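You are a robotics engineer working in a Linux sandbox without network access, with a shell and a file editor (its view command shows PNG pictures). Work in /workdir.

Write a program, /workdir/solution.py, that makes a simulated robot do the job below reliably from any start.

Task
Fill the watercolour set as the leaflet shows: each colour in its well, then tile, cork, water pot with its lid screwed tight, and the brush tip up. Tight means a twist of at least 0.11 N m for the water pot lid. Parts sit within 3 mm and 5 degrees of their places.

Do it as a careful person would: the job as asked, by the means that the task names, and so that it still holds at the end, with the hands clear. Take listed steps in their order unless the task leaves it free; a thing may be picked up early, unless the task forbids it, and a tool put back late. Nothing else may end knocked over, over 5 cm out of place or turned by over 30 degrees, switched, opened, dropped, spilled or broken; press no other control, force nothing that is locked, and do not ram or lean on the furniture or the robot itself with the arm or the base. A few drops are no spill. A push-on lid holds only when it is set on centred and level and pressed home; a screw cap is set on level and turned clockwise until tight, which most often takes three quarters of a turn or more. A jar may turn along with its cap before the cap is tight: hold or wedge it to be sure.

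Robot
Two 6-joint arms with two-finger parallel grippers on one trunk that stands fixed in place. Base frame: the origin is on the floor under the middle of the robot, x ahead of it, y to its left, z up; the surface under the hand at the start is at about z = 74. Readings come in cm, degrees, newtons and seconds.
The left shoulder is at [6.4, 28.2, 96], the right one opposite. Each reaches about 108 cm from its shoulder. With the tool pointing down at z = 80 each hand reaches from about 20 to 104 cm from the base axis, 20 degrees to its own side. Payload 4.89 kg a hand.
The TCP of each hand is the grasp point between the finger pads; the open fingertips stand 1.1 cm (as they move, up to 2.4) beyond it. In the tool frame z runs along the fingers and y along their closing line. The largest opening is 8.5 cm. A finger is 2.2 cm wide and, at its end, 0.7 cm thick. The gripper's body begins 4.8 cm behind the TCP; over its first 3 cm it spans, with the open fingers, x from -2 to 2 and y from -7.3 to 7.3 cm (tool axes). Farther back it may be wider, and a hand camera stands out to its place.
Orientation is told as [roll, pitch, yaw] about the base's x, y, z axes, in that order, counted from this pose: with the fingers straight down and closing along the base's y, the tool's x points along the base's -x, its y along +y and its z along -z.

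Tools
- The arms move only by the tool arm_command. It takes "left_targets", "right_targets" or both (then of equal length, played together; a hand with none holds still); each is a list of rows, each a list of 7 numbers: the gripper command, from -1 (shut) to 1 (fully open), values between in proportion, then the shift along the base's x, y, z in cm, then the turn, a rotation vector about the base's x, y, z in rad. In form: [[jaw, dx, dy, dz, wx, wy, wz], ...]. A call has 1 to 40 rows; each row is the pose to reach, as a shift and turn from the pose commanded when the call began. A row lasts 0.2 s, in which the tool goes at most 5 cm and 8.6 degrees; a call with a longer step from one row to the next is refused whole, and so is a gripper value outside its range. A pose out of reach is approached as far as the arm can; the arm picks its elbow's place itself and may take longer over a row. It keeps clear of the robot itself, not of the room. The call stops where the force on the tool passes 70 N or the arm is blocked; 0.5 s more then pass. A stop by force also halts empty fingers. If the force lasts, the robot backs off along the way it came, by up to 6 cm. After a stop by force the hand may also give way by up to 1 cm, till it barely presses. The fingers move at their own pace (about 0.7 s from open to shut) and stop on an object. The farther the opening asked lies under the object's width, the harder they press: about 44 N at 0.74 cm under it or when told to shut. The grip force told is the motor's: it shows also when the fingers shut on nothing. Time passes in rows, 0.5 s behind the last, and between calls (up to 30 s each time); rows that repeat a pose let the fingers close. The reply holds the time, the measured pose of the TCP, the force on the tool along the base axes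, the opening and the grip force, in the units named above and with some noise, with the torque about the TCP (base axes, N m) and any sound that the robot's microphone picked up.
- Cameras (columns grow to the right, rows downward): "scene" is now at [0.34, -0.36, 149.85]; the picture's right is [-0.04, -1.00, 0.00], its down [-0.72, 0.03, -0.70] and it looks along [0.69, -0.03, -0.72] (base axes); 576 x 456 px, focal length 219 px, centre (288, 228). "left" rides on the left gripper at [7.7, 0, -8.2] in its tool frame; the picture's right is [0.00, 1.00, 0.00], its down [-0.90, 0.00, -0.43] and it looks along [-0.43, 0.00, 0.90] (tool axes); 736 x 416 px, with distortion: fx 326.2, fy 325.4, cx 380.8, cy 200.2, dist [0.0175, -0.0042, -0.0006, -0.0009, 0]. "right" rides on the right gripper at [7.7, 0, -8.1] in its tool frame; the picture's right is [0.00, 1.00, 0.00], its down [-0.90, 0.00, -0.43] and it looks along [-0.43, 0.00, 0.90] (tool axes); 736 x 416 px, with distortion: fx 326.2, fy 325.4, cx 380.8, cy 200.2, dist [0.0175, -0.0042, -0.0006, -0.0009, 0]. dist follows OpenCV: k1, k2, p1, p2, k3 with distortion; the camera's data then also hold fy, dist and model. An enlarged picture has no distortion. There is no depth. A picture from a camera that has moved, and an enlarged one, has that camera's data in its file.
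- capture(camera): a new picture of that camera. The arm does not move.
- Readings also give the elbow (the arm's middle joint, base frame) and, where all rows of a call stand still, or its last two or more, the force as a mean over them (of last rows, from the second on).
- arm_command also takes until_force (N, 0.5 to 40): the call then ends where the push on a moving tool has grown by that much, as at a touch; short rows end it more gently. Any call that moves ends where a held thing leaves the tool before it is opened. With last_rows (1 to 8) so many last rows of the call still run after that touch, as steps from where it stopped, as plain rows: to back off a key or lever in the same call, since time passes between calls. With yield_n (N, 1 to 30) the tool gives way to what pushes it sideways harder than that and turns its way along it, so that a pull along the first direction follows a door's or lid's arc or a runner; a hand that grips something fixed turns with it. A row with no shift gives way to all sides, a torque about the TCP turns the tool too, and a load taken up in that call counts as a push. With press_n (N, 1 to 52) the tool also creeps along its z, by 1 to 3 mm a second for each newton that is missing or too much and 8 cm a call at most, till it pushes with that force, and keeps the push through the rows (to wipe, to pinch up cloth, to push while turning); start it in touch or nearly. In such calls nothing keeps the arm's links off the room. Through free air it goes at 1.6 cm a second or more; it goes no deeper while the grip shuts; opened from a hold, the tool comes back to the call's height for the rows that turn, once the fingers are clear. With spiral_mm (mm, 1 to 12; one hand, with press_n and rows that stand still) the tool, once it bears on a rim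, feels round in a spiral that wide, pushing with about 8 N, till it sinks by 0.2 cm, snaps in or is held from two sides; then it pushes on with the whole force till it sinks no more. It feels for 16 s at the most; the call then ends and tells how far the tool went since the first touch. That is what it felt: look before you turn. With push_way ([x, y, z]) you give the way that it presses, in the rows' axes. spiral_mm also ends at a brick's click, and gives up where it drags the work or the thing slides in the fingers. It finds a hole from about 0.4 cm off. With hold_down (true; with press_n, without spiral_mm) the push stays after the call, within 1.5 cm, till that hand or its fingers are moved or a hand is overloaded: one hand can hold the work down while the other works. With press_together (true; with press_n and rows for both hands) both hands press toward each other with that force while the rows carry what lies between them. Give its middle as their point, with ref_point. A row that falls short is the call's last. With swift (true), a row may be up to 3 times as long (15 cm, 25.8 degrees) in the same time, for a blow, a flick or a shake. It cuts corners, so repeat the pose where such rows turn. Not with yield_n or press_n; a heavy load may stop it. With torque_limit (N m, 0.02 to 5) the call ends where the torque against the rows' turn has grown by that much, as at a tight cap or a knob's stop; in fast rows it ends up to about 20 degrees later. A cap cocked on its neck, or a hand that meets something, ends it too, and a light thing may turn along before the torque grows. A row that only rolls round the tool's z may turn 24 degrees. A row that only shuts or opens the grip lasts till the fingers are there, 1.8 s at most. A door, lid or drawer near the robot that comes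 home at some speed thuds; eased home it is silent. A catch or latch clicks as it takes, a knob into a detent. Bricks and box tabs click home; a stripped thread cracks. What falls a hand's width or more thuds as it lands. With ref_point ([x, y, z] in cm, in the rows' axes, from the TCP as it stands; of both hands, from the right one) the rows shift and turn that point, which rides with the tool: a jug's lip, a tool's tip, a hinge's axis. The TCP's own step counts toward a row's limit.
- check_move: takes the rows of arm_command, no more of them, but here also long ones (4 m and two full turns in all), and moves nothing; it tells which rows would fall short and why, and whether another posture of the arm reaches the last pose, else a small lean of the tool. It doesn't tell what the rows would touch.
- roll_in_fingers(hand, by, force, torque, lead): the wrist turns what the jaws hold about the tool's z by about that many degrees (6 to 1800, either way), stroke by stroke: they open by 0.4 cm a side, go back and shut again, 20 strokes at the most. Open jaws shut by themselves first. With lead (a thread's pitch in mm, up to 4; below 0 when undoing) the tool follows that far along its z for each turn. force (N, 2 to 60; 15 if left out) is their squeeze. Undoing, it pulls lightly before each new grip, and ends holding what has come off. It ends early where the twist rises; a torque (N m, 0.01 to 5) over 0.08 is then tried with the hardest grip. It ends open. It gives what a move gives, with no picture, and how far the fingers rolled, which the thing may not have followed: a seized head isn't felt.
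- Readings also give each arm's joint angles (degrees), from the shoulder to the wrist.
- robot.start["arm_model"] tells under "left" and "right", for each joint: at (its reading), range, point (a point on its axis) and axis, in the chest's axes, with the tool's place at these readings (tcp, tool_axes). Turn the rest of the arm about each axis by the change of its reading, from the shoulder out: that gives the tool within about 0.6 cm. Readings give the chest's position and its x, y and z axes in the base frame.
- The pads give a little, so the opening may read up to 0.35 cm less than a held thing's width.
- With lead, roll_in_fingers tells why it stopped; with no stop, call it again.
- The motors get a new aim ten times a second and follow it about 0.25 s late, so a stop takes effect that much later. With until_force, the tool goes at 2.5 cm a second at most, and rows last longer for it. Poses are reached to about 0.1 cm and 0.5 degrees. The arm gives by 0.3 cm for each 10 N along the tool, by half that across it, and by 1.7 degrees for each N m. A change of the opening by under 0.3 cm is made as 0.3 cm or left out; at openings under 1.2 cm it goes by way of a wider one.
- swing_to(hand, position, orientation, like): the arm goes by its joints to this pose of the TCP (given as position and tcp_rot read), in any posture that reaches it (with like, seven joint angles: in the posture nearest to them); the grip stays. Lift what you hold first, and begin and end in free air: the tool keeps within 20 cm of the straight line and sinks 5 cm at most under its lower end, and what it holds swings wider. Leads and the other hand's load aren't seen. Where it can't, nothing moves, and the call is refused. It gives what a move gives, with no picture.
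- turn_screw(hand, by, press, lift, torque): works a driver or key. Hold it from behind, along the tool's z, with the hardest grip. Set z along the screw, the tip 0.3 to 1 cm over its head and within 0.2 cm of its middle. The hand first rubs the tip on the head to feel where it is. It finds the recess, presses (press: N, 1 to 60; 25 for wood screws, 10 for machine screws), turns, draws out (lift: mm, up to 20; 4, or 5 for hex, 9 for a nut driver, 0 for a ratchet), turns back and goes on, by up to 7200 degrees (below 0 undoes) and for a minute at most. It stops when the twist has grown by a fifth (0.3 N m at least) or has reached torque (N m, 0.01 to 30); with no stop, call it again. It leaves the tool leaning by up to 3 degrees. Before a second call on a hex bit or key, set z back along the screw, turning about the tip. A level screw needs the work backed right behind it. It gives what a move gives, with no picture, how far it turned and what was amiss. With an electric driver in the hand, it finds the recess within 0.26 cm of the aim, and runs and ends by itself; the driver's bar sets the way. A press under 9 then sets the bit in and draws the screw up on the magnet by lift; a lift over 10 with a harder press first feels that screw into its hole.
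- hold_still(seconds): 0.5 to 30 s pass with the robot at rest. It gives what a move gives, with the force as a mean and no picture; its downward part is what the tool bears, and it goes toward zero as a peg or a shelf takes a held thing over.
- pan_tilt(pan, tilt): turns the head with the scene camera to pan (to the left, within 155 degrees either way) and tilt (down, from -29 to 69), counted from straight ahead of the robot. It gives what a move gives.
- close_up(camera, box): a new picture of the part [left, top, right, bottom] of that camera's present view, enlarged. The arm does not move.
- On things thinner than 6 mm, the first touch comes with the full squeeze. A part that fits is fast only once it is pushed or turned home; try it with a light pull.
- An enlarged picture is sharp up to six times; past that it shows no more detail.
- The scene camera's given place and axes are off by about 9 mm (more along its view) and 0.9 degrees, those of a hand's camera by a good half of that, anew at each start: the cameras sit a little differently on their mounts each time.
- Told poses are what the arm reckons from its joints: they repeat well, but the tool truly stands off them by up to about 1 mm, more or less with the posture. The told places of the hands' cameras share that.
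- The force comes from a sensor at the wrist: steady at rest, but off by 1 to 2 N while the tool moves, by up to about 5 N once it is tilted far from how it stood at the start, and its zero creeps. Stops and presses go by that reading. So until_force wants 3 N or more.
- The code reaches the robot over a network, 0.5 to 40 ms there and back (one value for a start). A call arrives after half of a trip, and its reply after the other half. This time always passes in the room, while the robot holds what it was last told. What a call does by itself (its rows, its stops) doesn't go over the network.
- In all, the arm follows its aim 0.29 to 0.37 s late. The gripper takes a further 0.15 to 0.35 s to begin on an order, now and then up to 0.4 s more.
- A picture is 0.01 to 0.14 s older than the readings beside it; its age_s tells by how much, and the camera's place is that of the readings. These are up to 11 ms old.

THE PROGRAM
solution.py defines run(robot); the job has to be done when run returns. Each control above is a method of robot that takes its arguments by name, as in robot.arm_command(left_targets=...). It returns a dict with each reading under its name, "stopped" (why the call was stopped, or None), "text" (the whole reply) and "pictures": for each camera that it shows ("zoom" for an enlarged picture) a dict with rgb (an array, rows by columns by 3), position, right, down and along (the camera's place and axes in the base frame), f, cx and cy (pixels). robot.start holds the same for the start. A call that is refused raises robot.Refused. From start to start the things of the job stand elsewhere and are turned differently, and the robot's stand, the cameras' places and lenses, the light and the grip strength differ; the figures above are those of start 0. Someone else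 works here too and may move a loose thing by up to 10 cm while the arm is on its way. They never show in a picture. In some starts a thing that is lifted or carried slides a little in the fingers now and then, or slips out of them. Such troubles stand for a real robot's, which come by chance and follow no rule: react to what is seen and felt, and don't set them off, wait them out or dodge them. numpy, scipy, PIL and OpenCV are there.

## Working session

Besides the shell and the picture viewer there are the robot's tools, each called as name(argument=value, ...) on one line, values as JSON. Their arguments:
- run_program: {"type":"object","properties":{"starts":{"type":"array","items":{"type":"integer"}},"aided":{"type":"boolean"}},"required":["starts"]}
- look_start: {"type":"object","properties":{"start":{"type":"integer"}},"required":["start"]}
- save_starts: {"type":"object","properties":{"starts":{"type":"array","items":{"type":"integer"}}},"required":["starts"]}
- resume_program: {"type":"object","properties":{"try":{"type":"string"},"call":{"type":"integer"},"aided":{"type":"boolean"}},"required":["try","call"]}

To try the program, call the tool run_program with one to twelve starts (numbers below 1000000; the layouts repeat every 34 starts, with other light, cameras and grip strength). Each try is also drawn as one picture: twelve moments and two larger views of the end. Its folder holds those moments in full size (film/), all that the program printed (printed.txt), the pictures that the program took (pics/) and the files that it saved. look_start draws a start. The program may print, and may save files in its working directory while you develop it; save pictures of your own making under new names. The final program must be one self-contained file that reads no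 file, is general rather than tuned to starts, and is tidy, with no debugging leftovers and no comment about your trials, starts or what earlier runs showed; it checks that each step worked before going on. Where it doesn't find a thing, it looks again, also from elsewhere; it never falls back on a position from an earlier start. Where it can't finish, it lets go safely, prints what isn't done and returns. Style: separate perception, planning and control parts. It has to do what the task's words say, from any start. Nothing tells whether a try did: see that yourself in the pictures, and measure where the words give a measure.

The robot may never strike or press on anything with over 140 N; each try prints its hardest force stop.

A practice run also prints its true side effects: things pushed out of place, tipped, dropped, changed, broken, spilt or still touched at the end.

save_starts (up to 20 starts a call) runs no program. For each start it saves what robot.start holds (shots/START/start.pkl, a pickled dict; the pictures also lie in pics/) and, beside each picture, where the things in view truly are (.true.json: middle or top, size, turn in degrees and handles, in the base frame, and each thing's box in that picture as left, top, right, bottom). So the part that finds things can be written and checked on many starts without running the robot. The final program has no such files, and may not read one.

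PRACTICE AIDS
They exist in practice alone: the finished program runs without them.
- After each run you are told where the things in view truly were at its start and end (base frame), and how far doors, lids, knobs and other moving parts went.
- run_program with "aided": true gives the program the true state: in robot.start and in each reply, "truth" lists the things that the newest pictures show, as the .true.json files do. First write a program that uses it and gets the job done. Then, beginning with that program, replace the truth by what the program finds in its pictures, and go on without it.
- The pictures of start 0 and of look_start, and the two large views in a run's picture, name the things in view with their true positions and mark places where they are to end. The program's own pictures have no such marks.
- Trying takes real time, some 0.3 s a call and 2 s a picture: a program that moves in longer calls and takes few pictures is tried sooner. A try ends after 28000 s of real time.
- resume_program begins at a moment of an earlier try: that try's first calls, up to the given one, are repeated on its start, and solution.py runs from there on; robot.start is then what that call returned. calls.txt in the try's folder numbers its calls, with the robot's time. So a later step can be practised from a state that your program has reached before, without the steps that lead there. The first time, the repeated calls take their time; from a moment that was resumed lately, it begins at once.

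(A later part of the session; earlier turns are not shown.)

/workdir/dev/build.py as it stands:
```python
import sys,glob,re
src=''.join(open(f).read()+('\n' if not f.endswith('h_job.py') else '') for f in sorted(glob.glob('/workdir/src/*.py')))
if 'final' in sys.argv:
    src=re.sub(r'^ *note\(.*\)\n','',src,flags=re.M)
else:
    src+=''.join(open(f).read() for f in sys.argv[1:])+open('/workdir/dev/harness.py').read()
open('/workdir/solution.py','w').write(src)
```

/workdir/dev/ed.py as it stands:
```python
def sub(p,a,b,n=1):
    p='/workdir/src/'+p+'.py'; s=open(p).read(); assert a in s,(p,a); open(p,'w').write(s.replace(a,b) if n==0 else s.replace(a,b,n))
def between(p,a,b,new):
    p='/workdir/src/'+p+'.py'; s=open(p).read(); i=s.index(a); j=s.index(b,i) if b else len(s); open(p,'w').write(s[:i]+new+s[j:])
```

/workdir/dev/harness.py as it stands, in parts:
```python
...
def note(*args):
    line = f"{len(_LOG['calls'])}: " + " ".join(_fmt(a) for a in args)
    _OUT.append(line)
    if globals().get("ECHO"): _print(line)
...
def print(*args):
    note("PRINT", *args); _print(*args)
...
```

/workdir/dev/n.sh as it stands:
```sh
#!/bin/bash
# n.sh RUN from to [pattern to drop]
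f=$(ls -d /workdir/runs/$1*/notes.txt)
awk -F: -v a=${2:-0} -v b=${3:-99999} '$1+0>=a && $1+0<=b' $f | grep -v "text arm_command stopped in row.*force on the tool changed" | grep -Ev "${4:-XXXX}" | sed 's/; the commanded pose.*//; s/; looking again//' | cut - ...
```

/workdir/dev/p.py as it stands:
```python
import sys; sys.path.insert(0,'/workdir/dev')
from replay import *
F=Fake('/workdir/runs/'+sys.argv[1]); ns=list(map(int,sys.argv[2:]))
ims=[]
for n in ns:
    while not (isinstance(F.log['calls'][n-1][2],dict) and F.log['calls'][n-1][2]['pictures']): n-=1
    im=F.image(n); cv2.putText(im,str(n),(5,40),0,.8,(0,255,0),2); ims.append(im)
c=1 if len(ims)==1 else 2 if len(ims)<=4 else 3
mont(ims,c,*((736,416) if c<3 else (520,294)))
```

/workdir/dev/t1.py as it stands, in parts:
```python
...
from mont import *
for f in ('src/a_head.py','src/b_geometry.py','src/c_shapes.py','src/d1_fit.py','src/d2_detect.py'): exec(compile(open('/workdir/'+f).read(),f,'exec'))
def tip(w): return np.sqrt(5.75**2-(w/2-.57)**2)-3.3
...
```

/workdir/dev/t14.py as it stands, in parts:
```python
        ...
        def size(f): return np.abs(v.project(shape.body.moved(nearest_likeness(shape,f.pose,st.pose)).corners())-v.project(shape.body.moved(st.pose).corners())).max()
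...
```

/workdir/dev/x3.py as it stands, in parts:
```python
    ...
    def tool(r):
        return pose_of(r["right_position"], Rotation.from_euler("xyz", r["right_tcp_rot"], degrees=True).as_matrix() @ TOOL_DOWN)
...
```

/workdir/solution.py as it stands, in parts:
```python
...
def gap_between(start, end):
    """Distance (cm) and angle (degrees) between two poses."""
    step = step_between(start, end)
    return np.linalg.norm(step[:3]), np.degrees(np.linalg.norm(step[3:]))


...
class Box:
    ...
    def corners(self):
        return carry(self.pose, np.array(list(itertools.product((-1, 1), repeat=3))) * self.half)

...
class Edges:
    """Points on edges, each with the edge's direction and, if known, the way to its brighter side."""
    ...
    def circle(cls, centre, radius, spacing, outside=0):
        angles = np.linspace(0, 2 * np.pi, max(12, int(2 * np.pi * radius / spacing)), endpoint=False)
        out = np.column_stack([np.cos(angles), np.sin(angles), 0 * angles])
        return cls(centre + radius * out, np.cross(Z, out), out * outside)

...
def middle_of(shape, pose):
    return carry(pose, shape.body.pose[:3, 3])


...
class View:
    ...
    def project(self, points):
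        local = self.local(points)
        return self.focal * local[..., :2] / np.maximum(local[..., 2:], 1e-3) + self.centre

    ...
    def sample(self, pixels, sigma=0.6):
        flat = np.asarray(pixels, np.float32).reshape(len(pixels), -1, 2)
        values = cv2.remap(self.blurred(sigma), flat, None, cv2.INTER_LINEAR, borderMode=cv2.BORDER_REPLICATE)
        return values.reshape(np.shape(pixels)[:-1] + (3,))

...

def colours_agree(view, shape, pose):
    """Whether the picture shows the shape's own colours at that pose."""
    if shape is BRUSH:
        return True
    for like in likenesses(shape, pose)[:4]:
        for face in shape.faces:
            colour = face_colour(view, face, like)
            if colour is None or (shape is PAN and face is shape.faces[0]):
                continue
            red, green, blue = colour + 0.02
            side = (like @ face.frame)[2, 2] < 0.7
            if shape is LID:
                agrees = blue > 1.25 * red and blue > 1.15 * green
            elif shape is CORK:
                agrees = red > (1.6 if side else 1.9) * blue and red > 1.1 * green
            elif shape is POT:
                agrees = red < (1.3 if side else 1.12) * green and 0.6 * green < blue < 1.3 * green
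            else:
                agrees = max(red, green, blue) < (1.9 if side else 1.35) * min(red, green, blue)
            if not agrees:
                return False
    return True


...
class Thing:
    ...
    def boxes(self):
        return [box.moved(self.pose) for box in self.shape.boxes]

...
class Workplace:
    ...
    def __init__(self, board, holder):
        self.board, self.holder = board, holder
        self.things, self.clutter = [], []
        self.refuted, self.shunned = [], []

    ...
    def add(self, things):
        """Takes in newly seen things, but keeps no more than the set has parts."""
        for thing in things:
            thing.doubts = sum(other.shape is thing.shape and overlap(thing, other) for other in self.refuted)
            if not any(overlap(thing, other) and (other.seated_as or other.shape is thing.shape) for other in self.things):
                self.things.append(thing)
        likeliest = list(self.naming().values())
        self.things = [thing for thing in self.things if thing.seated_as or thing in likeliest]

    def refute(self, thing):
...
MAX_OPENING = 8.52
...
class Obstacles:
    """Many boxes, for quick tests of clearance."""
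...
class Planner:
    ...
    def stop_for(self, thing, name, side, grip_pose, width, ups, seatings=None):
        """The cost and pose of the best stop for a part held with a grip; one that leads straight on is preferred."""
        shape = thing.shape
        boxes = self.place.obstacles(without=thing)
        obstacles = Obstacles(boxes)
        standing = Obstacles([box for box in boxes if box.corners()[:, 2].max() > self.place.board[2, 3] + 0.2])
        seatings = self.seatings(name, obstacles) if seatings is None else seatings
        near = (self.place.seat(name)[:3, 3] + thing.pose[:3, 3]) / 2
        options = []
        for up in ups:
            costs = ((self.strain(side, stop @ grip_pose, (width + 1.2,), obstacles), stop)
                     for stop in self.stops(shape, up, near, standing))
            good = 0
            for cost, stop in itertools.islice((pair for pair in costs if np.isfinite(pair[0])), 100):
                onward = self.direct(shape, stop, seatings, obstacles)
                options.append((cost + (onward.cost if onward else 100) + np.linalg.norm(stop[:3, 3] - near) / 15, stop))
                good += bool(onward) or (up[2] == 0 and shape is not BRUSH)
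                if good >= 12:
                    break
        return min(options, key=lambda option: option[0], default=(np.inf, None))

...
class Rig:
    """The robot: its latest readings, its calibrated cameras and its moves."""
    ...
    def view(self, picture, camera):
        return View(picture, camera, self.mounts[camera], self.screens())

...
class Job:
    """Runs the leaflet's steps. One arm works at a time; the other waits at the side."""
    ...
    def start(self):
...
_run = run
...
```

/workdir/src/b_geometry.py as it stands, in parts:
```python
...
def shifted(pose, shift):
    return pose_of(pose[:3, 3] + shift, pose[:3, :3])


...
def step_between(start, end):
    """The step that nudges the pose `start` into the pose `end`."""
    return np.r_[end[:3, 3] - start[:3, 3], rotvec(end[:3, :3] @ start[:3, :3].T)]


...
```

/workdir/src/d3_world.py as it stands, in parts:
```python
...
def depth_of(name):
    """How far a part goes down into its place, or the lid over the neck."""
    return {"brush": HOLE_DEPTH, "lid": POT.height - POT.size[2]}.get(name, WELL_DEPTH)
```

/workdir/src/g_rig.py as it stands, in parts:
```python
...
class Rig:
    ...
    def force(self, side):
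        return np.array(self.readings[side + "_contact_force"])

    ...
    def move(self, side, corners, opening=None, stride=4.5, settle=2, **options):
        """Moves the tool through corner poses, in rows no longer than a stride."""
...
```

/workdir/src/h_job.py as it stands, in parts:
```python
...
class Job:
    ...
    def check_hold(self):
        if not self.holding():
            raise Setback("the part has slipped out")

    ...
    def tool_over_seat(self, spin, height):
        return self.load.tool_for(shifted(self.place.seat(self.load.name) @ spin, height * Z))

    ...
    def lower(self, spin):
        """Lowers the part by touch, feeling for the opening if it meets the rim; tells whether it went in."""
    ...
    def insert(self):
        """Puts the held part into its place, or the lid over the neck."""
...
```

View /workdir/pics/m.png

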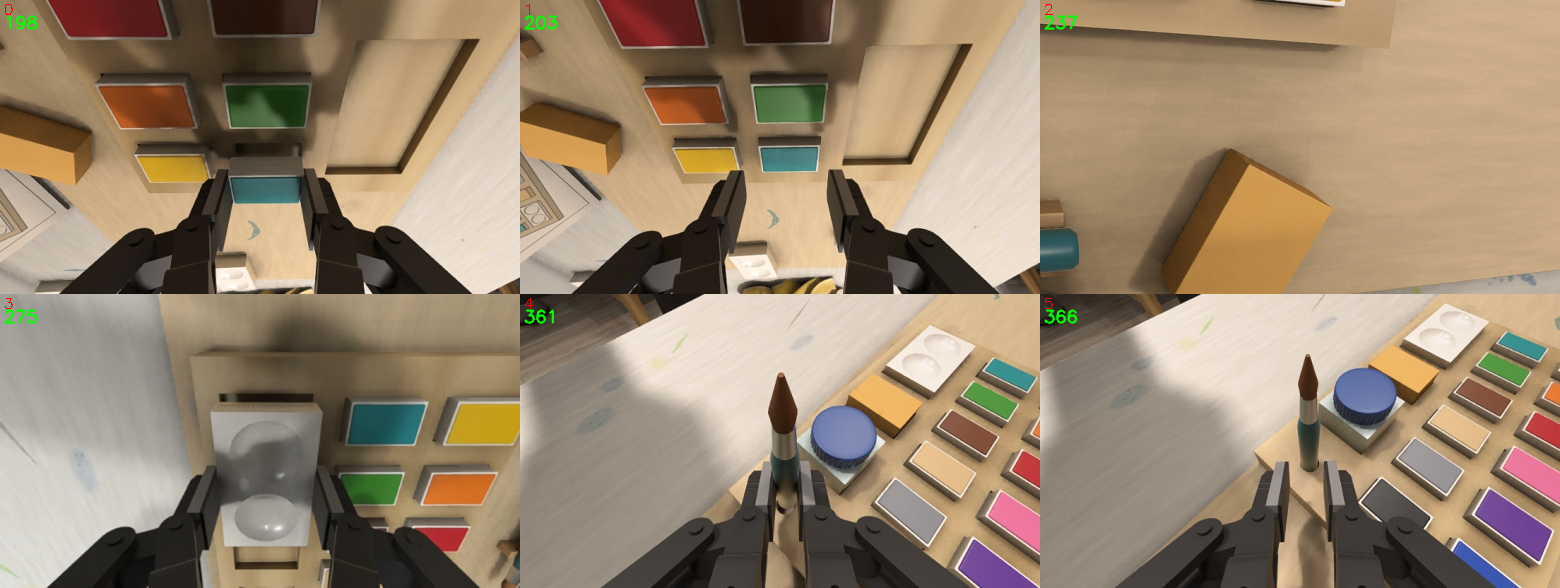

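```bash
cd /workdir && cat > dev/land.py <<'EOF'
import sys,re,glob,numpy as np
nums=lambda s:[float(x) for x in re.findall(r'-?\d+\.\d+',s)]
for run in sys.argv[1:]:
  for f in sorted(glob.glob(f'/workdir/runs/{run}*/notes.txt')):
    print('==',f.split('/')[-2]); 
    for l in open(f):
        w=l.split(); k=w[1] if len(w)>1 else ''
        if k=='transfer': name,side,width=w[2],w[3],float(w[6]); ih=np.zeros(6); g=None
        if k=='gripped': g=nums(l)
        if k=='in': ih=ih+np.array(nums(l)[-6:])
        if k=='down':
            n=nums(l); print('%-7s%s %.1f grip%5.2f in'%(name,side[0],width,g[0]),ih[:3].round(1),'down',n[3:6],end=' ')
        if k=='spiral': print('SPIRAL',end=' ')
        if k=='seated': print('seat',nums(l)[2:4])
EOF
python3 dev/land.py 013
```

```text
== 013_start35
red    r 2.6 grip 2.60 in [ 0.6 -0.5  0. ] down [0.0, -0.1, 2.7] seat [0.2, -0.2]
orange l 2.6 grip 2.60 in [0.2 0.1 3.5] down [0.3, 0.3, 0.3] seat [0.2, 0.5]
yellow r 2.6 grip 2.60 in [-0.1 -0.5  0.1] down [-0.3, -0.3, 2.8] seat [0.5, -0.2]
blue   r 2.6 grip 2.60 in [ 1.7 -0.6  3.2] down [-0.4, 0.2, 0.7] seat [0.3, 0.1]
purple r 2.6 grip 2.60 in [ 0.1 -0.6  0. ] down [0.3, 0.1, 2.6] seat [0.4, 0.1]
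pink   r 4.0 grip 4.00 in [ 0.4 -0.3 -0.1] down [0.3, -0.4, 2.3] seat [-0.5, -0.1]
brown  l 2.6 grip 2.60 in [-0.1  0.1  0.2] down [0.1, -0.9, 2.4] seat [0.4, -0.4]
green  r 2.6 grip 2.60 in [-0.2 -0.5  0. ] down [-0.3, -0.2, 2.1] seat [0.2, -0.3]
teal   l 2.6 grip 2.60 in [-0.4  0.   0.1] down [0.2, -0.3, 2.5] seat [0.4, 0.0]
black  r 2.6 grip 2.60 in [ 0.1 -0.5  0.1] down [0.6, -0.0, 2.3] seat [0.2, -0.2]
grey   r 2.6 grip 2.60 in [ 1.  -0.7  0.1] down [0.2, -0.3, 2.4] seat [0.3, -0.3]
beige  r 2.6 grip 2.64 in [ 0.  -0.5 -0.1] down [0.2, 0.0, 0.6] seat [0.4, -0.2]
tile   l 5.0 grip 4.99 in [0.  0.1 0.1] down [0.3, -0.2, 2.8] seat [-0.3, 0.4]
cork   l 5.0 grip 4.99 in [-0.5  0.1  0.2] down [0.0, -0.6, 3.6] seat [-0.1, 0.3]
pot    r 4.6 grip 4.59 in [ 0.2 -0.6  0.1] down [0.2, -0.2, -0.0] seat [0.3, -0.3]
lid    r 4.3 grip 4.28 in [ 0.6 -0.6  0. ] down [0.5, 0.3, 4.5] seat [-0.4, 0.4]
brush  r 1.3 grip 1.27 in [ 0.4 -0.6  0.1] down [0.2, 0.0, 0.4] seat [-0.2, 0.4]
== 013_start46
red    r 2.6 grip 2.59 in [ 1.  -0.8  0.1] down [-0.2, -0.1, 2.6] seat [0.5, 0.5]
orange r 2.6 grip 2.59 in [ 0.  -0.7  0. ] down [0.1, 0.5, 2.6] seat [0.5, 0.5]
yellow r 2.6 grip 2.59 in [ 0.5 -0.7  0. ] down [-0.2, 0.1, 3.0] seat [0.0, 0.0]
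blue   r 4.0 grip 4.00 in [ 0.7 -0.8  0.3] down [-0.3, 0.2, 2.0] seat [0.5, -0.6]
purple r 2.6 grip 2.59 in [ 0.2 -0.7  0. ] down [0.1, 0.2, 2.1] seat [0.5, -0.0]
pink   r 2.6 grip 2.59 in [ 0.2 -0.7 -0.1] down [-0.2, 0.3, 2.8] seat [-0.3, 0.1]
brown  r 2.6 grip 2.59 in [ 0.4 -0.7  0.4] down [-0.4, 0.3, 2.3] seat [0.2, 0.1]
green  r 2.6 grip 2.59 in [ 0.6 -0.7  0.2] down [0.4, 0.4, 2.8] seat [0.5, 0.3]
teal   r 2.6 grip 2.59 in [ 0.5 -0.7  0.2] down [-0.0, -0.0, 2.2] seat [0.6, 0.5]
black  r 2.6 grip 2.59 in [-0.5 -0.7  0.1] down [-0.1, -0.7, 2.7] seat [0.3, -0.4]
grey   r 2.6 grip 2.59 in [ 0.4 -0.8  0.1] down [0.4, -0.2, 2.2] seat [0.3, 0.1]
beige  r 2.6 grip 2.59 in [ 0.8 -0.7  0.2] down [-0.5, -0.1, 1.7] seat [-0.1, -0.2]
tile   l 5.0 grip 4.99 in [0.1 0.4 0. ] down [0.4, 0.0, 2.8] seat [-0.3, -0.0]
cork   r 3.6 grip 3.60 in [ 0.3 -0.8  0.2] down [-0.7, 0.4, 0.2] seat [0.1, 0.7]
pot    r 4.6 grip 4.61 in [ 0.8 -0.8  0.2] down [0.1, 0.2, 0.5] seat [0.3, 0.0]
lid    r 4.3 grip 4.29 in [ 0.1 -0.9 -0.1] down [-0.2, -0.3, 10.3] SPIRAL seat [-0.4, 0.3]
brush  r 1.3 grip 1.28 in [-0.6 -0.9 -0.1] down [0.2, 0.3, 0.7] seat [-0.2, 0.6]
== 013_start76
red    r 2.6 grip 2.58 in [ 0.4  1.  -0.2] down [0.4, 0.4, 0.7] seat [0.1, 0.2]
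orange r 2.6 grip 2.58 in [-0.3  1.  -0.1] down [-0.3, 0.0, 2.8] seat [-0.1, 0.3]
yellow r 2.6 grip 2.58 in [-1.1  0.9 -0.1] down [0.2, 0.3, 1.6] seat [0.1, 0.5]
blue   r 2.6 grip 2.58 in [-0.7  1.  -0.1] down [0.2, 0.3, 1.9] seat [0.2, 0.3]
purple r 2.6 grip 2.58 in [0.5 1.  0. ] down [0.0, -0.1, 1.4] seat [-0.0, 0.3]
pink   r 2.6 grip 2.58 in [0.3 1.1 0.2] down [-0.3, -0.1, 2.3] seat [0.5, -0.2]
brown  r 2.6 grip 2.58 in [-0.5  0.9 -0.1] down [0.3, 0.2, 2.3] seat [0.4, -0.6]
green  r 2.6 grip 2.58 in [-0.5  0.9 -0.1] down [-0.0, 0.3, 2.2] seat [-0.2, 0.4]
teal   r 4.0 grip 4.01 in [0.2 1.  0.1] down [-0.8, -0.3, 6.0] SPIRAL seat [0.6, 0.5]
black  r 2.6 grip 2.58 in [0. 1. 0.] down [0.3, 0.1, 2.1] seat [0.0, -0.3]
grey   r 2.6 grip 2.58 in [-0.4  0.9 -0.1] down [0.1, -0.3, 2.1] seat [-0.3, -0.0]
beige  r 2.6 grip 2.58 in [-1.3  1.  -0.1] down [0.1, 0.2, 1.8] seat [0.3, 0.1]
tile   l 5.0 grip 5.00 in [0.6 0.  0.3] down [0.1, -0.2, 7.3] SPIRAL seat [0.5, 0.7]
cork   r 3.6 grip 3.60 in [-0.9  0.9  0. ] down [0.1, 0.0, 0.5] seat [-0.2, -0.2]
pot    r 4.6 grip 4.59 in [-0.1  0.9 -0.2] down [0.1, -0.5, 0.3] seat [0.2, -0.6]
lid    r 4.3 grip 4.28 in [-0.4  0.5 -0.1] down [0.3, -0.3, 10.9] SPIRAL seat [-0.4, 0.7]
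brush  r 1.3 grip 1.29 in [-0.2  0.6 -0.1] down [0.6, -0.6, 14.8] SPIRAL seat [-0.9, -0.2]
```

```bash
cd /workdir && python3 - <<'EOF'
exec(open('/workdir/dev/ed.py').read())
between('h_job','''    def lower(self, spin):''','''    def insert(self):''','''    def lower(self, spin):
        """Lowers the part by touch and tells whether it went in. On the rim it is pushed, then felt round with."""
        rig, side, depth = self.rig, self.load.side, depth_of(self.load.name)
        seated = self.tool_over_seat(spin, 0)

        def on_rim():
            self.check_hold()
            return rig.tool(side)[2, 3] - seated[2, 3] > min(0.6 * depth, 0.7)

        way = [shifted(seated, height * Z) for height in (depth + 0.6, -0.3)]
        rig.move(side, way, stride=0.12, settle=1, until_force=4.0)
        note("down", rig.force(side), step_between(seated, rig.tool(side)))
        for search in ({}, {"spiral_mm": 3.0}):
            if on_rim():
                rig.move(side, [], settle=8, press_n=8.0, push_way=[0.0, 0.0, -1.0], **search)
                note("spiral", search, rig.force(side), step_between(seated, rig.tool(side)))
        return not on_rim()

''')
EOF
W=170 dev/n.sh 013_start46 95 150 'dropped'; python3 dev/p.py 013_start46 100 102 104 116 119 140
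```

```text
97: holder [0.83] [0.1 -0.2 0.0mm 0.0 -0.0 0.0d]
97: seated yellow 0.86 0.86 [0.0 0.0 -0.0mm -0.0 0.1 -0.2d] [-0.4 -0.1 0.2mm -0.6 1.1 -0.3d]
102: inspect pan(74.76,20.01,75.41 h175 t88) [0.84 0.66] pan(74.92,20.07,75.38 h174 t92)
102: colours [[9 blue] [12 purple]]
102: transfer blue left 13.34 5.80 4.00 <75.1,21.9,76.7 h-96 z[-0.06, -0.63, -0.77]> [0.00 0.00 1.00] [0.00 0.00 0.00]
104: last look [0.85 0.63 0.76] 0.81 [0.6 -0.1 0.0mm 0.3 -0.0 0.1d]
106: gripped 4.00 4.00 16.60 [-0.2 0.2 0.1mm -0.1 -0.0 0.1d]
107: stop <73.0,1.9,74.8 h45 z[0.0, 0.0, 1.0]>
109: in hand [0.80] [0.5 -0.1 -0.1mm 0.1 0.1 -0.0d]
117: inspect pan(73.03,1.88,75.60 h45 t0) [0.92 0.99] pan(73.14,1.71,75.62 h-135 t0)
117: colours [[5 blue] [19 purple]]
117: transfer blue right 1.51 4.40 2.60 <73.1,1.7,77.8 h-135 z[0.0, -0.01, -1.0]> None [0.00 0.00 0.00]
119: last look [0.92 0.99 0.97] 0.97 [-0.1 -0.1 -0.0mm 0.1 0.0 -0.0d]
120: PRINT blue: a finger touched something on the way down
129: gone pan(73.13,1.70,75.61 h45 t0) None 0.54
129: seen [[black pan(70.20,4.13,75.59 h-115 t4) 0.71 0.88] [blue pan(72.96,1.78,75.63 h-136 t2) 0.68 3.46]]
133: inspect pan(72.96,1.78,75.63 h-136 t2) [0.99 0.95] pan(73.13,1.71,75.65 h45 t0)
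133: colours [[4 blue] [31 purple]]
133: transfer blue right 3.95 5.80 4.00 <73.1,1.7,77.7 h135 z[0.0, -0.0, -1.0]> None [0.00 0.00 0.00]
135: last look [0.99 0.94 0.91] 0.90 [0.1 0.1 -0.2mm -0.1 -0.1 0.0d]
137: gripped 4.00 4.00 20.60 [0.0 0.1 0.4mm 0.0 -0.2 -0.1d]
140: in hand [0.89] [0.7 -0.8 0.3mm 0.0 0.1 0.0d]
140: holder [0.93] [-0.2 0.4 0.1mm -0.0 0.0 -0.0d]
141: down [-0.10 -0.30 1.00] [-0.3 0.2 2.0mm -0.2 0.2 0.0d]
144: holder [0.93] [0.1 -0.3 0.1mm -0.1 0.1 0.0d]
144: seated blue 0.86 0.85 [0.5 -0.6 0.0mm 0.0 0.0 0.2d] [0.5 -1.1 0.4mm -1.7 -0.0 0.1d]
148: inspect pan(73.53,-55.81,75.59 h-172 t2) [0.99 0.86] pan(73.60,-55.90,75.62 h-173 t0)
148: colours [[3 purple] [13 blue]]
148: transfer purple right 1.51 4.40 2.60 <73.6,-55.9,77.8 h-173 z[0.0, 0.01, -1.0]> None [0.00 0.00 0.00]
150: last look [0.98 0.90 0.99] 0.99 [-0.2 0.2 -0.2mm -0.1 0.0 0.1d]
```

View /workdir/pics/m.png

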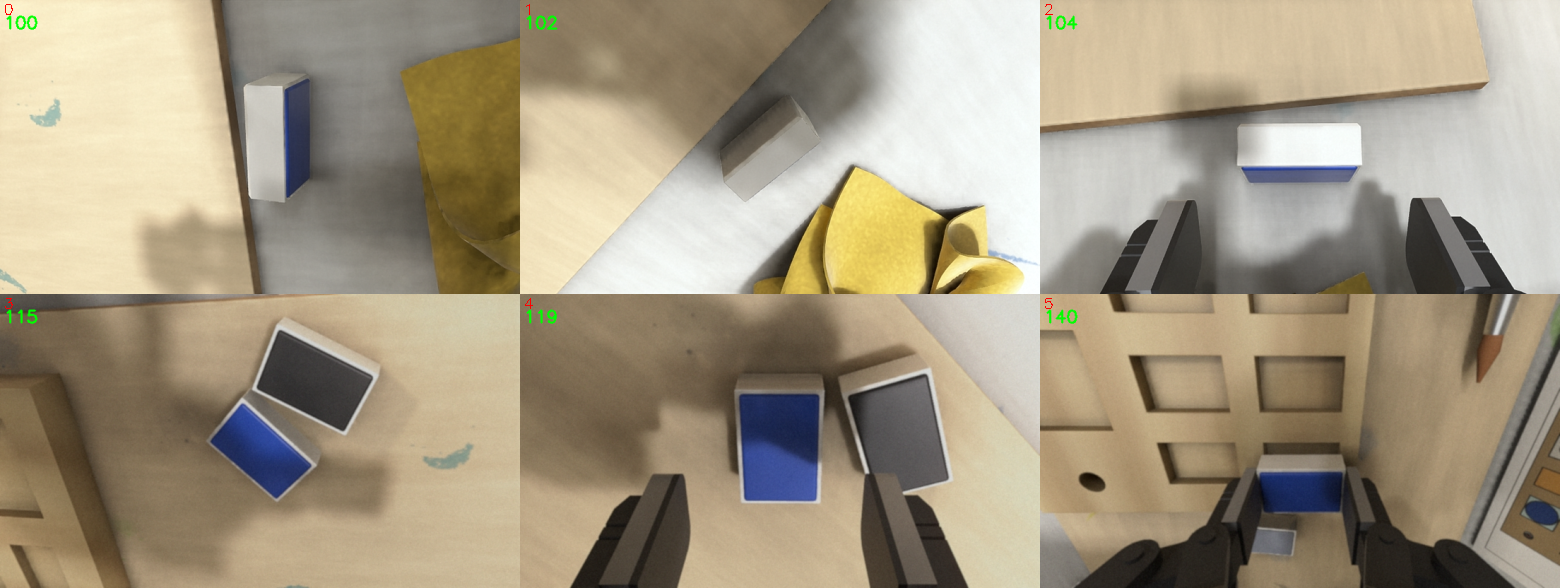

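```bash
cd /workdir && for r in 013_start46 013_start76 013_start35; do W=1500 dev/n.sh $r 0 45 | grep -E "seen|dropped"; done; W=1500 dev/n.sh 013_start76 237 255 | grep -E "seen|dropped|gone"
```

```text
35: seen [[orange pan(88.78,18.44,75.35 h-126 t22) 0.95 3.74] [red pan(95.26,-62.64,75.18 h112 t24) 0.95 2.64] [yellow pan(66.25,-59.44,75.21 h166 t15) 0.91 2.51] [brown pan(86.70,8.29,75.51 h-175 t1) 0.87 1.72] [pink pan(60.46,-16.99,74.73 h-170 t2) 0.84 0.99] [green pan(66.76,-49.34,75.28 h164 t21) 0.83 2.19] [teal pan(95.31,-13.24,75.58 h-12 t3) 0.80 1.49] [grey pan(83.27,-40.02,75.61 h172 t0) 0.79 1.73] [beige pan(85.84,-59.15,75.65 h-43 t2) 0.74 5.13] [blue pan(74.76,20.01,75.41 h175 t88) 0.88 10.00] [purple pan(73.53,-55.81,75.59 h-172 t2) 0.72 2.26] [black pan(92.55,-53.24,76.18 h-177 t17) 0.60 4.52] [tile tile(96.02,8.97,75.83 h-84 t0) 1.00 0.00] [cork cork(89.46,1.39,75.92 h174 t1) 0.99 0.00] [pot pot(89.68,-51.46,76.62 h-101 t0) 0.89 0.00] [lid lid(99.74,-54.52,75.19 h-31 t16) 0.86 0.00] [brush brush(95.87,-23.06,75.63 h3 t92) 0.78 0.00]]
35: dropped [[pan(70.26,4.11,75.60 h-114 t172) 0.86] [pan(92.35,-62.15,75.24 h-37 t23) 0.57] [tile(93.47,8.69,79.19 h-84 t107) 0.60]]
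35: seen [[green pan(63.86,-37.53,75.92 h149 t2) 0.95 0.43] [orange pan(94.80,11.32,75.26 h-57 t21) 0.93 4.69] [blue pan(64.89,17.08,75.75 h-28 t2) 0.85 2.12] [black pan(67.55,10.60,75.64 h-5 t0) 0.85 1.03] [pink pan(56.28,-6.44,74.77 h-33 t1) 0.85 1.70] [teal pan(90.63,0.93,75.86 h108 t2) 0.83 0.71] [red pan(75.61,-59.62,74.79 h-139 t0) 0.81 0.83] [brown pan(79.45,9.80,75.64 h-11 t0) 0.81 0.99] [grey pan(75.66,-36.95,75.62 h179 t2) 0.80 0.73] [yellow pan(60.57,-53.89,75.56 h89 t92) 0.95 7.21] [purple pan(54.93,-36.94,74.93 h-116 t1) 0.75 1.83] [beige pan(86.72,-4.99,76.34 h-96 t19) 0.57 0.55] [tile tile(80.06,17.93,75.96 h-174 t0) 1.00 0.00] [cork cork(90.02,-6.09,76.18 h153 t0) 0.97 0.00] [pot pot(76.33,-50.15,76.74 h-72 t0) 0.92 0.00] [lid lid(89.74,-52.93,75.61 h-22 t0) 0.98 0.00] [brush brush(90.79,-17.89,75.77 h2 t92) 0.77 0.00]]
35: dropped [[pan(83.43,-51.13,75.73 h-82 t3) 0.66] [pan(68.54,-22.99,78.37 h88 t28) 0.57] [pan(95.43,-71.58,75.41 h-108 t160) 0.58] [pan(88.08,0.27,76.28 h-83 t160) 0.58] [pan(92.30,10.27,76.20 h-92 t163) 0.56]]
35: seen [[blue pan(72.81,27.14,75.64 h3 t1) 0.98 1.49] [pink pan(66.14,-14.21,75.26 h-70 t34) 0.97 2.49] [beige pan(92.02,-53.16,75.35 h176 t29) 0.97 8.33] [black pan(72.62,13.22,75.59 h-157 t0) 0.90 0.67] [teal pan(94.24,1.09,75.57 h-175 t0) 0.88 0.56] [brown pan(83.20,30.47,74.71 h-36 t1) 0.87 1.11] [purple pan(59.55,-36.92,74.94 h-124 t0) 0.87 1.85] [orange pan(83.37,22.28,75.61 h-25 t2) 0.86 0.48] [yellow pan(59.22,-23.49,74.81 h-125 t2) 0.84 1.85] [red pan(82.56,-43.95,75.66 h-37 t1) 0.83 0.69] [grey pan(85.30,-30.40,75.68 h97 t3) 0.82 0.58] [green pan(60.91,-30.59,74.88 h179 t1) 0.82 0.99] [tile tile(96.85,21.48,75.79 h-20 t0) 0.96 0.00] [cork cork(89.21,8.40,76.01 h85 t0) 0.97 0.00] [pot pot(83.86,-53.68,76.21 h-92 t15) 0.82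 0.00] [lid lid(95.59,-38.81,75.60 h-102 t0) 0.96 0.00] [brush brush(95.72,-12.94,75.79 h2 t91) 0.89 0.00]]
35: dropped [[pan(86.88,-56.24,75.45 h-24 t161) 0.62]]
237: PRINT beige: the part isn't where it was seen
246: seen [[beige pan(83.56,-51.21,75.61 h-83 t3) 0.65 3.72]]
246: dropped [[pan(92.39,-12.34,76.24 h-95 t16) 0.64] [pan(73.72,-18.31,79.41 h34 t100) 0.67] [cork(70.71,-13.76,79.56 h177 t89) 0.66]]
```

```bash
cd /workdir && python3 - <<'EOF'
exec(open('/workdir/dev/ed.py').read())
sub('d2_detect','''def colours_agree(view, shape, pose):''','''def brightness_around(view, shape, pose):
    """How bright the ground is around a part."""
    ring = Edges.circle(middle_of(shape, pose), 0.8 * shape.size.max(), 1.0).points
    return np.median(view.sample(view.project(ring), 1.0).mean(axis=1))


def colours_agree(view, shape, pose):''')
sub('d2_detect','''                agrees = max(red, green, blue) < (1.9 if side else 1.35) * min(red, green, blue)
''','''                agrees = max(red, green, blue) < (1.9 if side else 1.35) * min(red, green, blue)
                agrees &= side or colour.mean() > 0.6 * brightness_around(view, shape, pose)
''')
sub('d3_world','''        self.things, self.clutter = [], []
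''','''        self.things, self.unnamed, self.clutter = [], [], []
''')
sub('d3_world','''        self.things = [thing for thing in self.things if thing.seated_as or thing in likeliest]
''','''        self.unnamed = [thing for thing in self.things if not thing.seated_as and thing not in likeliest]
        self.things = [thing for thing in self.things if thing not in self.unnamed]
''')
sub('f_plan','''        standing = Obstacles([box for box in boxes if box.corners()[:, 2].max() > self.place.board[2, 3] + 0.2])
''','''        boxes += [box for other in self.place.unnamed for box in other.boxes()]
        standing = Obstacles([box for box in boxes if box.corners()[:, 2].max() > self.place.board[2, 3] + 0.2])
''')
EOF
cat > dev/x4.py <<'EOF'

# stress test: let go of each part once, somewhere on its way
MAX_CALLS = 1500
def experiment(robot):
    rng = np.random.default_rng(int(abs(robot.start["left_position"][0]) * 100))
    dropped, state = {}, {}
    plain_call, plain_travel = Rig.call, Job.travel
    def travel(self, side, goal, opening=None):
        load = self.load
        state["drop"] = bool(load) and dropped.get(load.name, 0) < 1 and gap_between(self.rig.tool(side), goal)[0] > 8
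        if state["drop"]:
            dropped[load.name] = dropped.get(load.name, 0) + 1
            state["load"] = load
        plain_travel(self, side, goal, opening)
    def call(self, control, **arguments):
        if control == "arm_command" and state.get("drop"):
            state["drop"] = False
            key = state["load"].side + "_targets"
            rows = arguments[key]
            away = np.array([np.hypot(row[1] - rows[-1][1], row[2] - rows[-1][2]) for row in rows])
            moving = [i for i in range(len(rows)) if np.hypot(*rows[i][1:3]) > 1 and away[i] > 0.5] or [len(rows) // 2]
            k = max(0, moving[int(len(moving) * rng.random() ** 0.6)] - 3)
            note("PRINT", "DROP", state["load"].name, k, len(rows))
            for row in rows[k:]:
                row[0] = 2 * min(state["load"].width + 1.0, MAX_OPENING) / MAX_OPENING - 1
        return plain_call(self, control, **arguments)
    Rig.call, Job.travel = call, travel
    _run(robot)
EOF
python3 dev/build.py dev/x4.py && python3 -c "import ast;ast.parse(open('solution.py').read())"
```

```text
(no output)
```

run_program(starts=[0])

```text
start 0: the program ran to its end; ended at 1262 s after 775 calls; force stops 0; side effects: none; picture: runs/014_start0/film.png
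truly, at the start (base frame, cm): pan holder middle [79.6, -7.0, 76.0], turned -90.0 degrees; yellow paint pan middle [62.3, -22.0, 74.8], turned -135.0 degrees; orange paint pan middle [70.2, 35.3, 74.8], turned 50.0 degrees; red paint pan middle [66.8, -48.8, 74.8], turned 32.0 degrees; pink paint pan middle [56.4, 3.0, 74.8], turned -101.0 degrees; purple paint pan middle [67.7, -41.3, 75.7], turned 174.0 degrees; blue paint pan middle [66.1, 18.1, 75.3], turned 124.0 degrees; teal paint pan middle [81.9, 13.5, 75.7], turned -82.0 degrees; green paint pan middle [74.8, -39.8, 75.7], turned -178.0 degrees; brown paint pan middle [80.9, 35.4, 74.8], turned -126.0 degrees; beige paint pan middle [87.3, -47.7, 75.5], turned -53.0 degrees; grey paint pan middle [92.7, -18.5, 75.7], turned 75.0 degrees; black paint pan middle [78.7, 27.1, 75.7], turned 4.0 degrees; mixing tile middle [91.8, 26.0, 75.7], turned -112.0 degrees; cork dabbing block middle [91.7, 14.6, 76.0], turned 14.0 degrees; square water pot middle [82.8, -33.2, 76.9], turned -160.0 degrees
truly, at the end (base frame, cm): pan holder middle [79.6, -7.0, 76.0], turned -90.0 degrees; yellow paint pan middle [86.0, 4.0, 77.2], turned -90.0 degrees; orange paint pan middle [86.0, -0.3, 77.2], turned 90.0 degrees; red paint pan middle [86.0, -4.7, 77.2], turned 90.0 degrees; pink paint pan middle [86.1, -9.2, 77.2], turned -90.0 degrees; purple paint pan middle [86.0, -13.6, 77.2], turned -90.0 degrees; blue paint pan middle [86.0, -17.9, 77.2], turned 90.0 degrees; teal paint pan middle [80.4, 4.0, 77.2], turned -90.0 degrees; green paint pan middle [80.4, -0.4, 77.2], turned -90.0 degrees; brown paint pan middle [80.5, -4.8, 77.2], turned -90.0 degrees; beige paint pan middle [73.2, -30.9, 76.2], turned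 -178.0 degrees; grey paint pan middle [80.4, -13.6, 77.2], turned 91.0 degrees; black paint pan middle [80.5, -18.0, 77.2], turned 90.0 degrees; mixing tile middle [91.8, 26.0, 75.7], turned -112.0 degrees; cork dabbing block middle [91.7, 14.6, 76.0], turned 14.0 degrees; square water pot middle [82.8, -33.2, 76.9], turned -160.0 degrees
red: the part has slipped out; looking again
orange: the part has slipped out; looking again
yellow: the part has slipped out; looking again
blue: the part has slipped out; looking again
purple: the part has slipped out; looking again
pink: the part has slipped out; looking again
brown: the part has slipped out; looking again
green: the part has slipped out; looking again
teal: the part has slipped out; looking again
black: the part has slipped out; looking again
green: the part isn't where it was seen; looking again
green: the part isn't where it was seen; looking again
green: the part isn't where it was seen; looking again
green: the pan doesn't show that paint; looking again
green: the part doesn't go into its place; looking again
black: the part isn't where it was measured; looking again
grey: the part has slipped out; looking again
beige: the part has slipped out; looking again
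beige: the pan doesn't show that paint; looking again
beige: the pan doesn't show that paint; looking again
beige: the part isn't where it was seen; looking again
beige: the part isn't where it was seen; looking again
beige: the part isn't where it was seen; looking again
beige: the part isn't where it was seen; looking again
beige: the part isn't where it was seen; looking again
beige: the part isn't where it was seen; looking again
beige: the part isn't where it was seen; looking again
beige: the part isn't where it was seen; looking again
Giving up: beige doesn't get into its place
Not done: beige, tile, cork, pot, lid, brush
real 818 cpu 164
```

```bash
cd /workdir && W=230 dev/n.sh 014_start0 0 9999 | grep -E "DROP|PRINT|seen|gone|refind|inspect|colours" | sed -n '/DROP teal/,$p' | cut -c1-220
```

```text
341: PRINT DROP teal 0 9
343: PRINT teal: the part has slipped out
353: seen [[teal pan(81.84,13.45,75.64 h-173 t1) 0.90 0.46]]
357: inspect pan(81.84,13.45,75.64 h-173 t1) [1.00 1.00] pan(81.86,13.46,75.71 h-174 t0)
357: colours [[1 teal] [29 blue]]
372: inspect pan(78.61,27.11,75.69 h-86 t0) [0.98 0.93] pan(78.65,27.14,75.70 h94 t0)
372: colours [[1 black] [16 brown]]
377: PRINT DROP black 10 21
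379: PRINT black: the part has slipped out
389: gone pan(80.45,-0.33,77.11 h0 t0) green 0.34
389: seen [[black pan(84.49,-45.88,76.71 h25 t70) 0.56 10.00]]
393: inspect pan(80.45,-0.33,77.11 h0 t0) [0.98 1.00] pan(80.16,0.17,78.75 h144 t0)
393: colours [[16 black] [17 green]]
397: inspect pan(84.49,-45.88,76.71 h25 t70) [0.23 0.13] pan(84.75,-46.11,76.27 h13 t102)
397: PRINT green: the part isn't where it was seen
406: seen [[green pan(79.14,-17.11,79.25 h10 t108) 0.59 10.00]]
410: inspect pan(79.14,-17.11,79.25 h10 t108) [] pan(79.14,-17.11,79.25 h10 t108)
410: PRINT green: the part isn't where it was seen
419: seen [[green pan(79.11,-17.14,79.28 h11 t108) 0.59 10.00]]
423: inspect pan(79.11,-17.14,79.28 h11 t108) [0.25 0.38] pan(80.62,-18.16,76.55 h0 t1)
423: PRINT green: the part isn't where it was seen
432: seen []
434: seen []
436: seen []
439: seen []
441: seen []
443: seen [[green pan(83.73,-3.84,78.70 h-11 t19) 0.57 40.00]]
448: inspect pan(83.73,-3.84,78.70 h-11 t19) [1.00 1.00] pan(86.08,-4.77,77.27 h-180 t0)
448: colours [[2 red] [16 brown]]
448: PRINT green: the pan doesn't show that paint
457: seen [[black pan(92.78,-4.68,75.94 h-91 t23) 0.59 5.02]]
461: inspect pan(80.16,0.17,78.75 h144 t0) [1.00 0.98] pan(80.03,0.23,78.79 h144 t0)
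461: colours [[12 black] [21 green]]
484: PRINT green: the part doesn't go into its place
499: gone pan(92.78,-4.68,75.94 h-91 t23) None 0.50
499: seen [[green pan(79.93,-0.40,79.09 h-5 t99) 0.96 0.51]]
503: inspect pan(79.93,-0.40,79.09 h-5 t99) [1.00 0.99] pan(80.44,-0.45,77.22 h0 t0)
503: colours [[2 green] [31 black]]
507: inspect pan(77.13,16.99,75.68 h0 t0) [0.94 1.00] pan(77.28,16.90,75.76 h-180 t1)
507: colours [[9 black] [24 brown]]
509: PRINT black: the part isn't where it was measured
518: gone pan(77.28,16.90,75.76 h-180 t1) None 0.05
518: seen [[black pan(72.11,14.63,75.66 h1 t1) 0.82 0.57]]
522: inspect pan(72.11,14.63,75.66 h1 t1) [0.96 1.00] pan(72.23,14.58,75.75 h0 t0)
522: colours [[1 black] [18 brown]]
537: inspect pan(92.58,-18.42,75.76 h-14 t0) [1.00 0.94] pan(92.80,-18.50,75.68 h-15 t0)
537: colours [[1 grey] [8 black]]
542: PRINT DROP grey 1 10
544: PRINT grey: the part has slipped out
554: seen [[grey pan(92.72,-18.35,75.66 h-13 t0) 0.82 0.48]]
558: inspect pan(92.72,-18.35,75.66 h-13 t0) [1.00 0.58] pan(92.78,-18.38,75.65 h167 t0)
558: colours [[0 grey] [8 black]]
573: inspect pan(87.66,-47.86,75.20 h33 t23) [1.00 0.99] pan(87.37,-47.79,75.46 h33 t20)
573: colours [[3 beige] [13 brown]]
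578: PRINT DROP beige 10 19
580: PRINT beige: the part has slipped out
590: seen [[beige pan(82.68,-25.95,75.70 h-27 t177) 0.76 10.00]]
594: inspect pan(82.68,-25.95,75.70 h-27 t177) [0.89 0.95] pan(82.67,-25.94,75.74 h-26 t176)
594: colours [[10 beige] [10 black]]
608: inspect pan(73.24,-30.99,76.36 h90 t90) [0.74 0.82] pan(73.21,-30.99,76.12 h-88 t88)
608: colours [[3 brown] [13 black]]
608: PRINT beige: the pan doesn't show that paint
617: seen [[beige pan(73.07,-30.89,76.41 h92 t86) 0.89 10.00]]
621: inspect pan(73.07,-30.89,76.41 h92 t86) [0.70 0.83] pan(73.22,-30.99,76.20 h92 t88)
621: colours [[3 brown] [12 black]]
621: PRINT beige: the pan doesn't show that paint
630: seen [[beige pan(73.95,-17.02,79.46 h13 t101) 0.57 10.00]]
634: inspect pan(73.95,-17.02,79.46 h13 t101) [] pan(73.95,-17.02,79.46 h13 t101)
634: PRINT beige: the part isn't where it was seen
643: seen [[beige pan(99.86,-54.60,75.33 h-107 t164) 0.58 10.00]]
647: inspect pan(99.86,-54.60,75.33 h-107 t164) [0.16 0.18] pan(99.82,-54.66,75.46 h-99 t15)
647: PRINT beige: the part isn't where it was seen
656: seen [[beige pan(81.32,-8.89,78.84 h-112 t31) 0.57 10.00]]
660: inspect pan(81.32,-8.89,78.84 h-112 t31) [0.18 0.21] pan(81.65,-8.81,78.64 h-102 t28)
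660: PRINT beige: the part isn't where it was seen
669: seen [[beige pan(73.03,-30.88,76.45 h-89 t85) 0.89 10.00]]
671: seen []
673: seen []
676: seen []
678: seen []
680: seen []
682: seen []
684: seen [[beige pan(106.17,-62.72,75.36 h-5 t27) 0.86 10.00]]
689: inspect pan(106.17,-62.72,75.36 h-5 t27) [] pan(106.17,-62.72,75.36 h-5 t27)
689: PRINT beige: the part isn't where it was seen
698: seen [[beige pan(73.06,-30.89,76.42 h92 t85) 0.90 10.00]]
700: seen []
702: seen []
705: seen [[beige pan(100.07,11.13,75.27 h-103 t161) 0.65 10.00]]
709: inspect pan(100.07,11.13,75.27 h-103 t161) [0.54 0.40] pan(99.80,11.22,75.66 h-102 t164)
709: PRINT beige: the part isn't where it was seen
718: seen [[beige pan(95.67,-15.56,76.66 h26 t34) 0.56 10.00]]
722: inspect pan(95.67,-15.56,76.66 h26 t34) [0.06 0.02] pan(95.75,-15.37,76.76 h28 t36)
722: PRINT beige: the part isn't where it was seen
731: seen [[beige pan(73.15,-30.93,76.33 h92 t85) 0.89 10.00]]
733: seen []
735: seen []
738: seen []
740: seen []
742: seen []
744: seen []
746: seen []
749: seen [[beige pan(83.17,-32.02,76.30 h-157 t163) 0.56 10.00]]
753: inspect pan(83.17,-32.02,76.30 h-157 t163) [0.41 0.19] pan(82.88,-31.65,76.36 h-157 t35)
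753: PRINT beige: the part isn't where it was seen
762: seen [[beige pan(79.13,-8.95,79.29 h16 t108) 0.84 10.00]]
766: inspect pan(79.13,-8.95,79.29 h16 t108) [] pan(79.13,-8.95,79.29 h16 t108)
766: PRINT beige: the part isn't where it was seen
775: seen [[beige pan(73.07,-30.90,76.40 h91 t86) 0.89 10.00]]
775: PRINT Giving up: beige doesn't get into its place
775: PRINT Not done: beige, tile, cork, pot, lid, brush
```

```bash
cd /workdir && W=200 dev/n.sh 014_start0 389 503 'seen|dropped' | grep -E "transfer|down|spiral|gripped|stop|last|holder|in hand" | head -40; python3 dev/p.py 014_start0 391 393 470 501 606 608
```

```text
461: transfer green left 2.24 4.40 2.60 <80.0,0.2,80.9 h144 z[-0.01, 0.0, -1.0]> None [0.00 0.00 0.00]
463: last look [1.00 0.98 1.00] 1.00 [-0.0 -0.1 -0.2mm -0.1 -0.1 -0.0d]
465: gripped 2.60 2.60 43.00 [0.6 -0.4 0.1mm 0.0 0.1 0.1d]
468: in hand [0.89] [0.1 0.1 0.2mm 0.0 -0.1 0.0d]
468: holder [0.91] [-0.4 0.2 0.0mm -0.1 -0.1 -0.0d]
469: down [0.30 -0.20 1.30] [0.1 0.2 16.6mm -0.1 -0.1 -0.1d]
470: spiral {} [-0.50 0.30 7.70] [0.3 0.1 16.3mm -0.1 -0.1 -0.1d]
471: spiral {'spiral_mm': 3.0} [0.10 1.30 7.80] [3.2 0.3 16.3mm -0.1 -0.2 -1.0d]
474: in hand [0.86] [-0.2 0.0 0.1mm -0.0 -0.1 -0.0d]
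474: holder [0.92] [0.4 -0.0 0.3mm -0.1 -0.1 0.0d]
475: down [0.30 -0.30 1.40] [-0.4 -0.7 16.0mm -0.1 0.1 -0.1d]
476: spiral {} [0.00 0.00 7.60] [-0.1 -0.9 15.8mm -0.1 0.1 -0.1d]
477: spiral {'spiral_mm': 3.0} [1.90 0.50 7.40] [0.1 -3.5 15.8mm -0.2 -0.2 -0.8d]
480: in hand [0.87] [-0.1 0.0 0.1mm 0.0 -0.1 -0.0d]
480: holder [0.92] [0.1 -0.2 -0.1mm -0.1 -0.1 0.0d]
481: down [0.50 -0.40 1.20] [-0.1 -0.1 16.0mm -0.0 0.0 0.0d]
482: spiral {} [0.10 -0.10 7.60] [0.4 -0.4 15.9mm -0.1 -0.1 0.0d]
483: spiral {'spiral_mm': 3.0} [2.20 0.80 7.40] [0.8 -2.9 15.8mm 0.2 -0.1 -0.6d]
485: stop <77.1,17.0,74.9 h0 z[0.0, 0.0, 1.0]>
487: in hand [0.92] [-0.1 -0.0 0.0mm 0.0 -0.1 0.1d]
```

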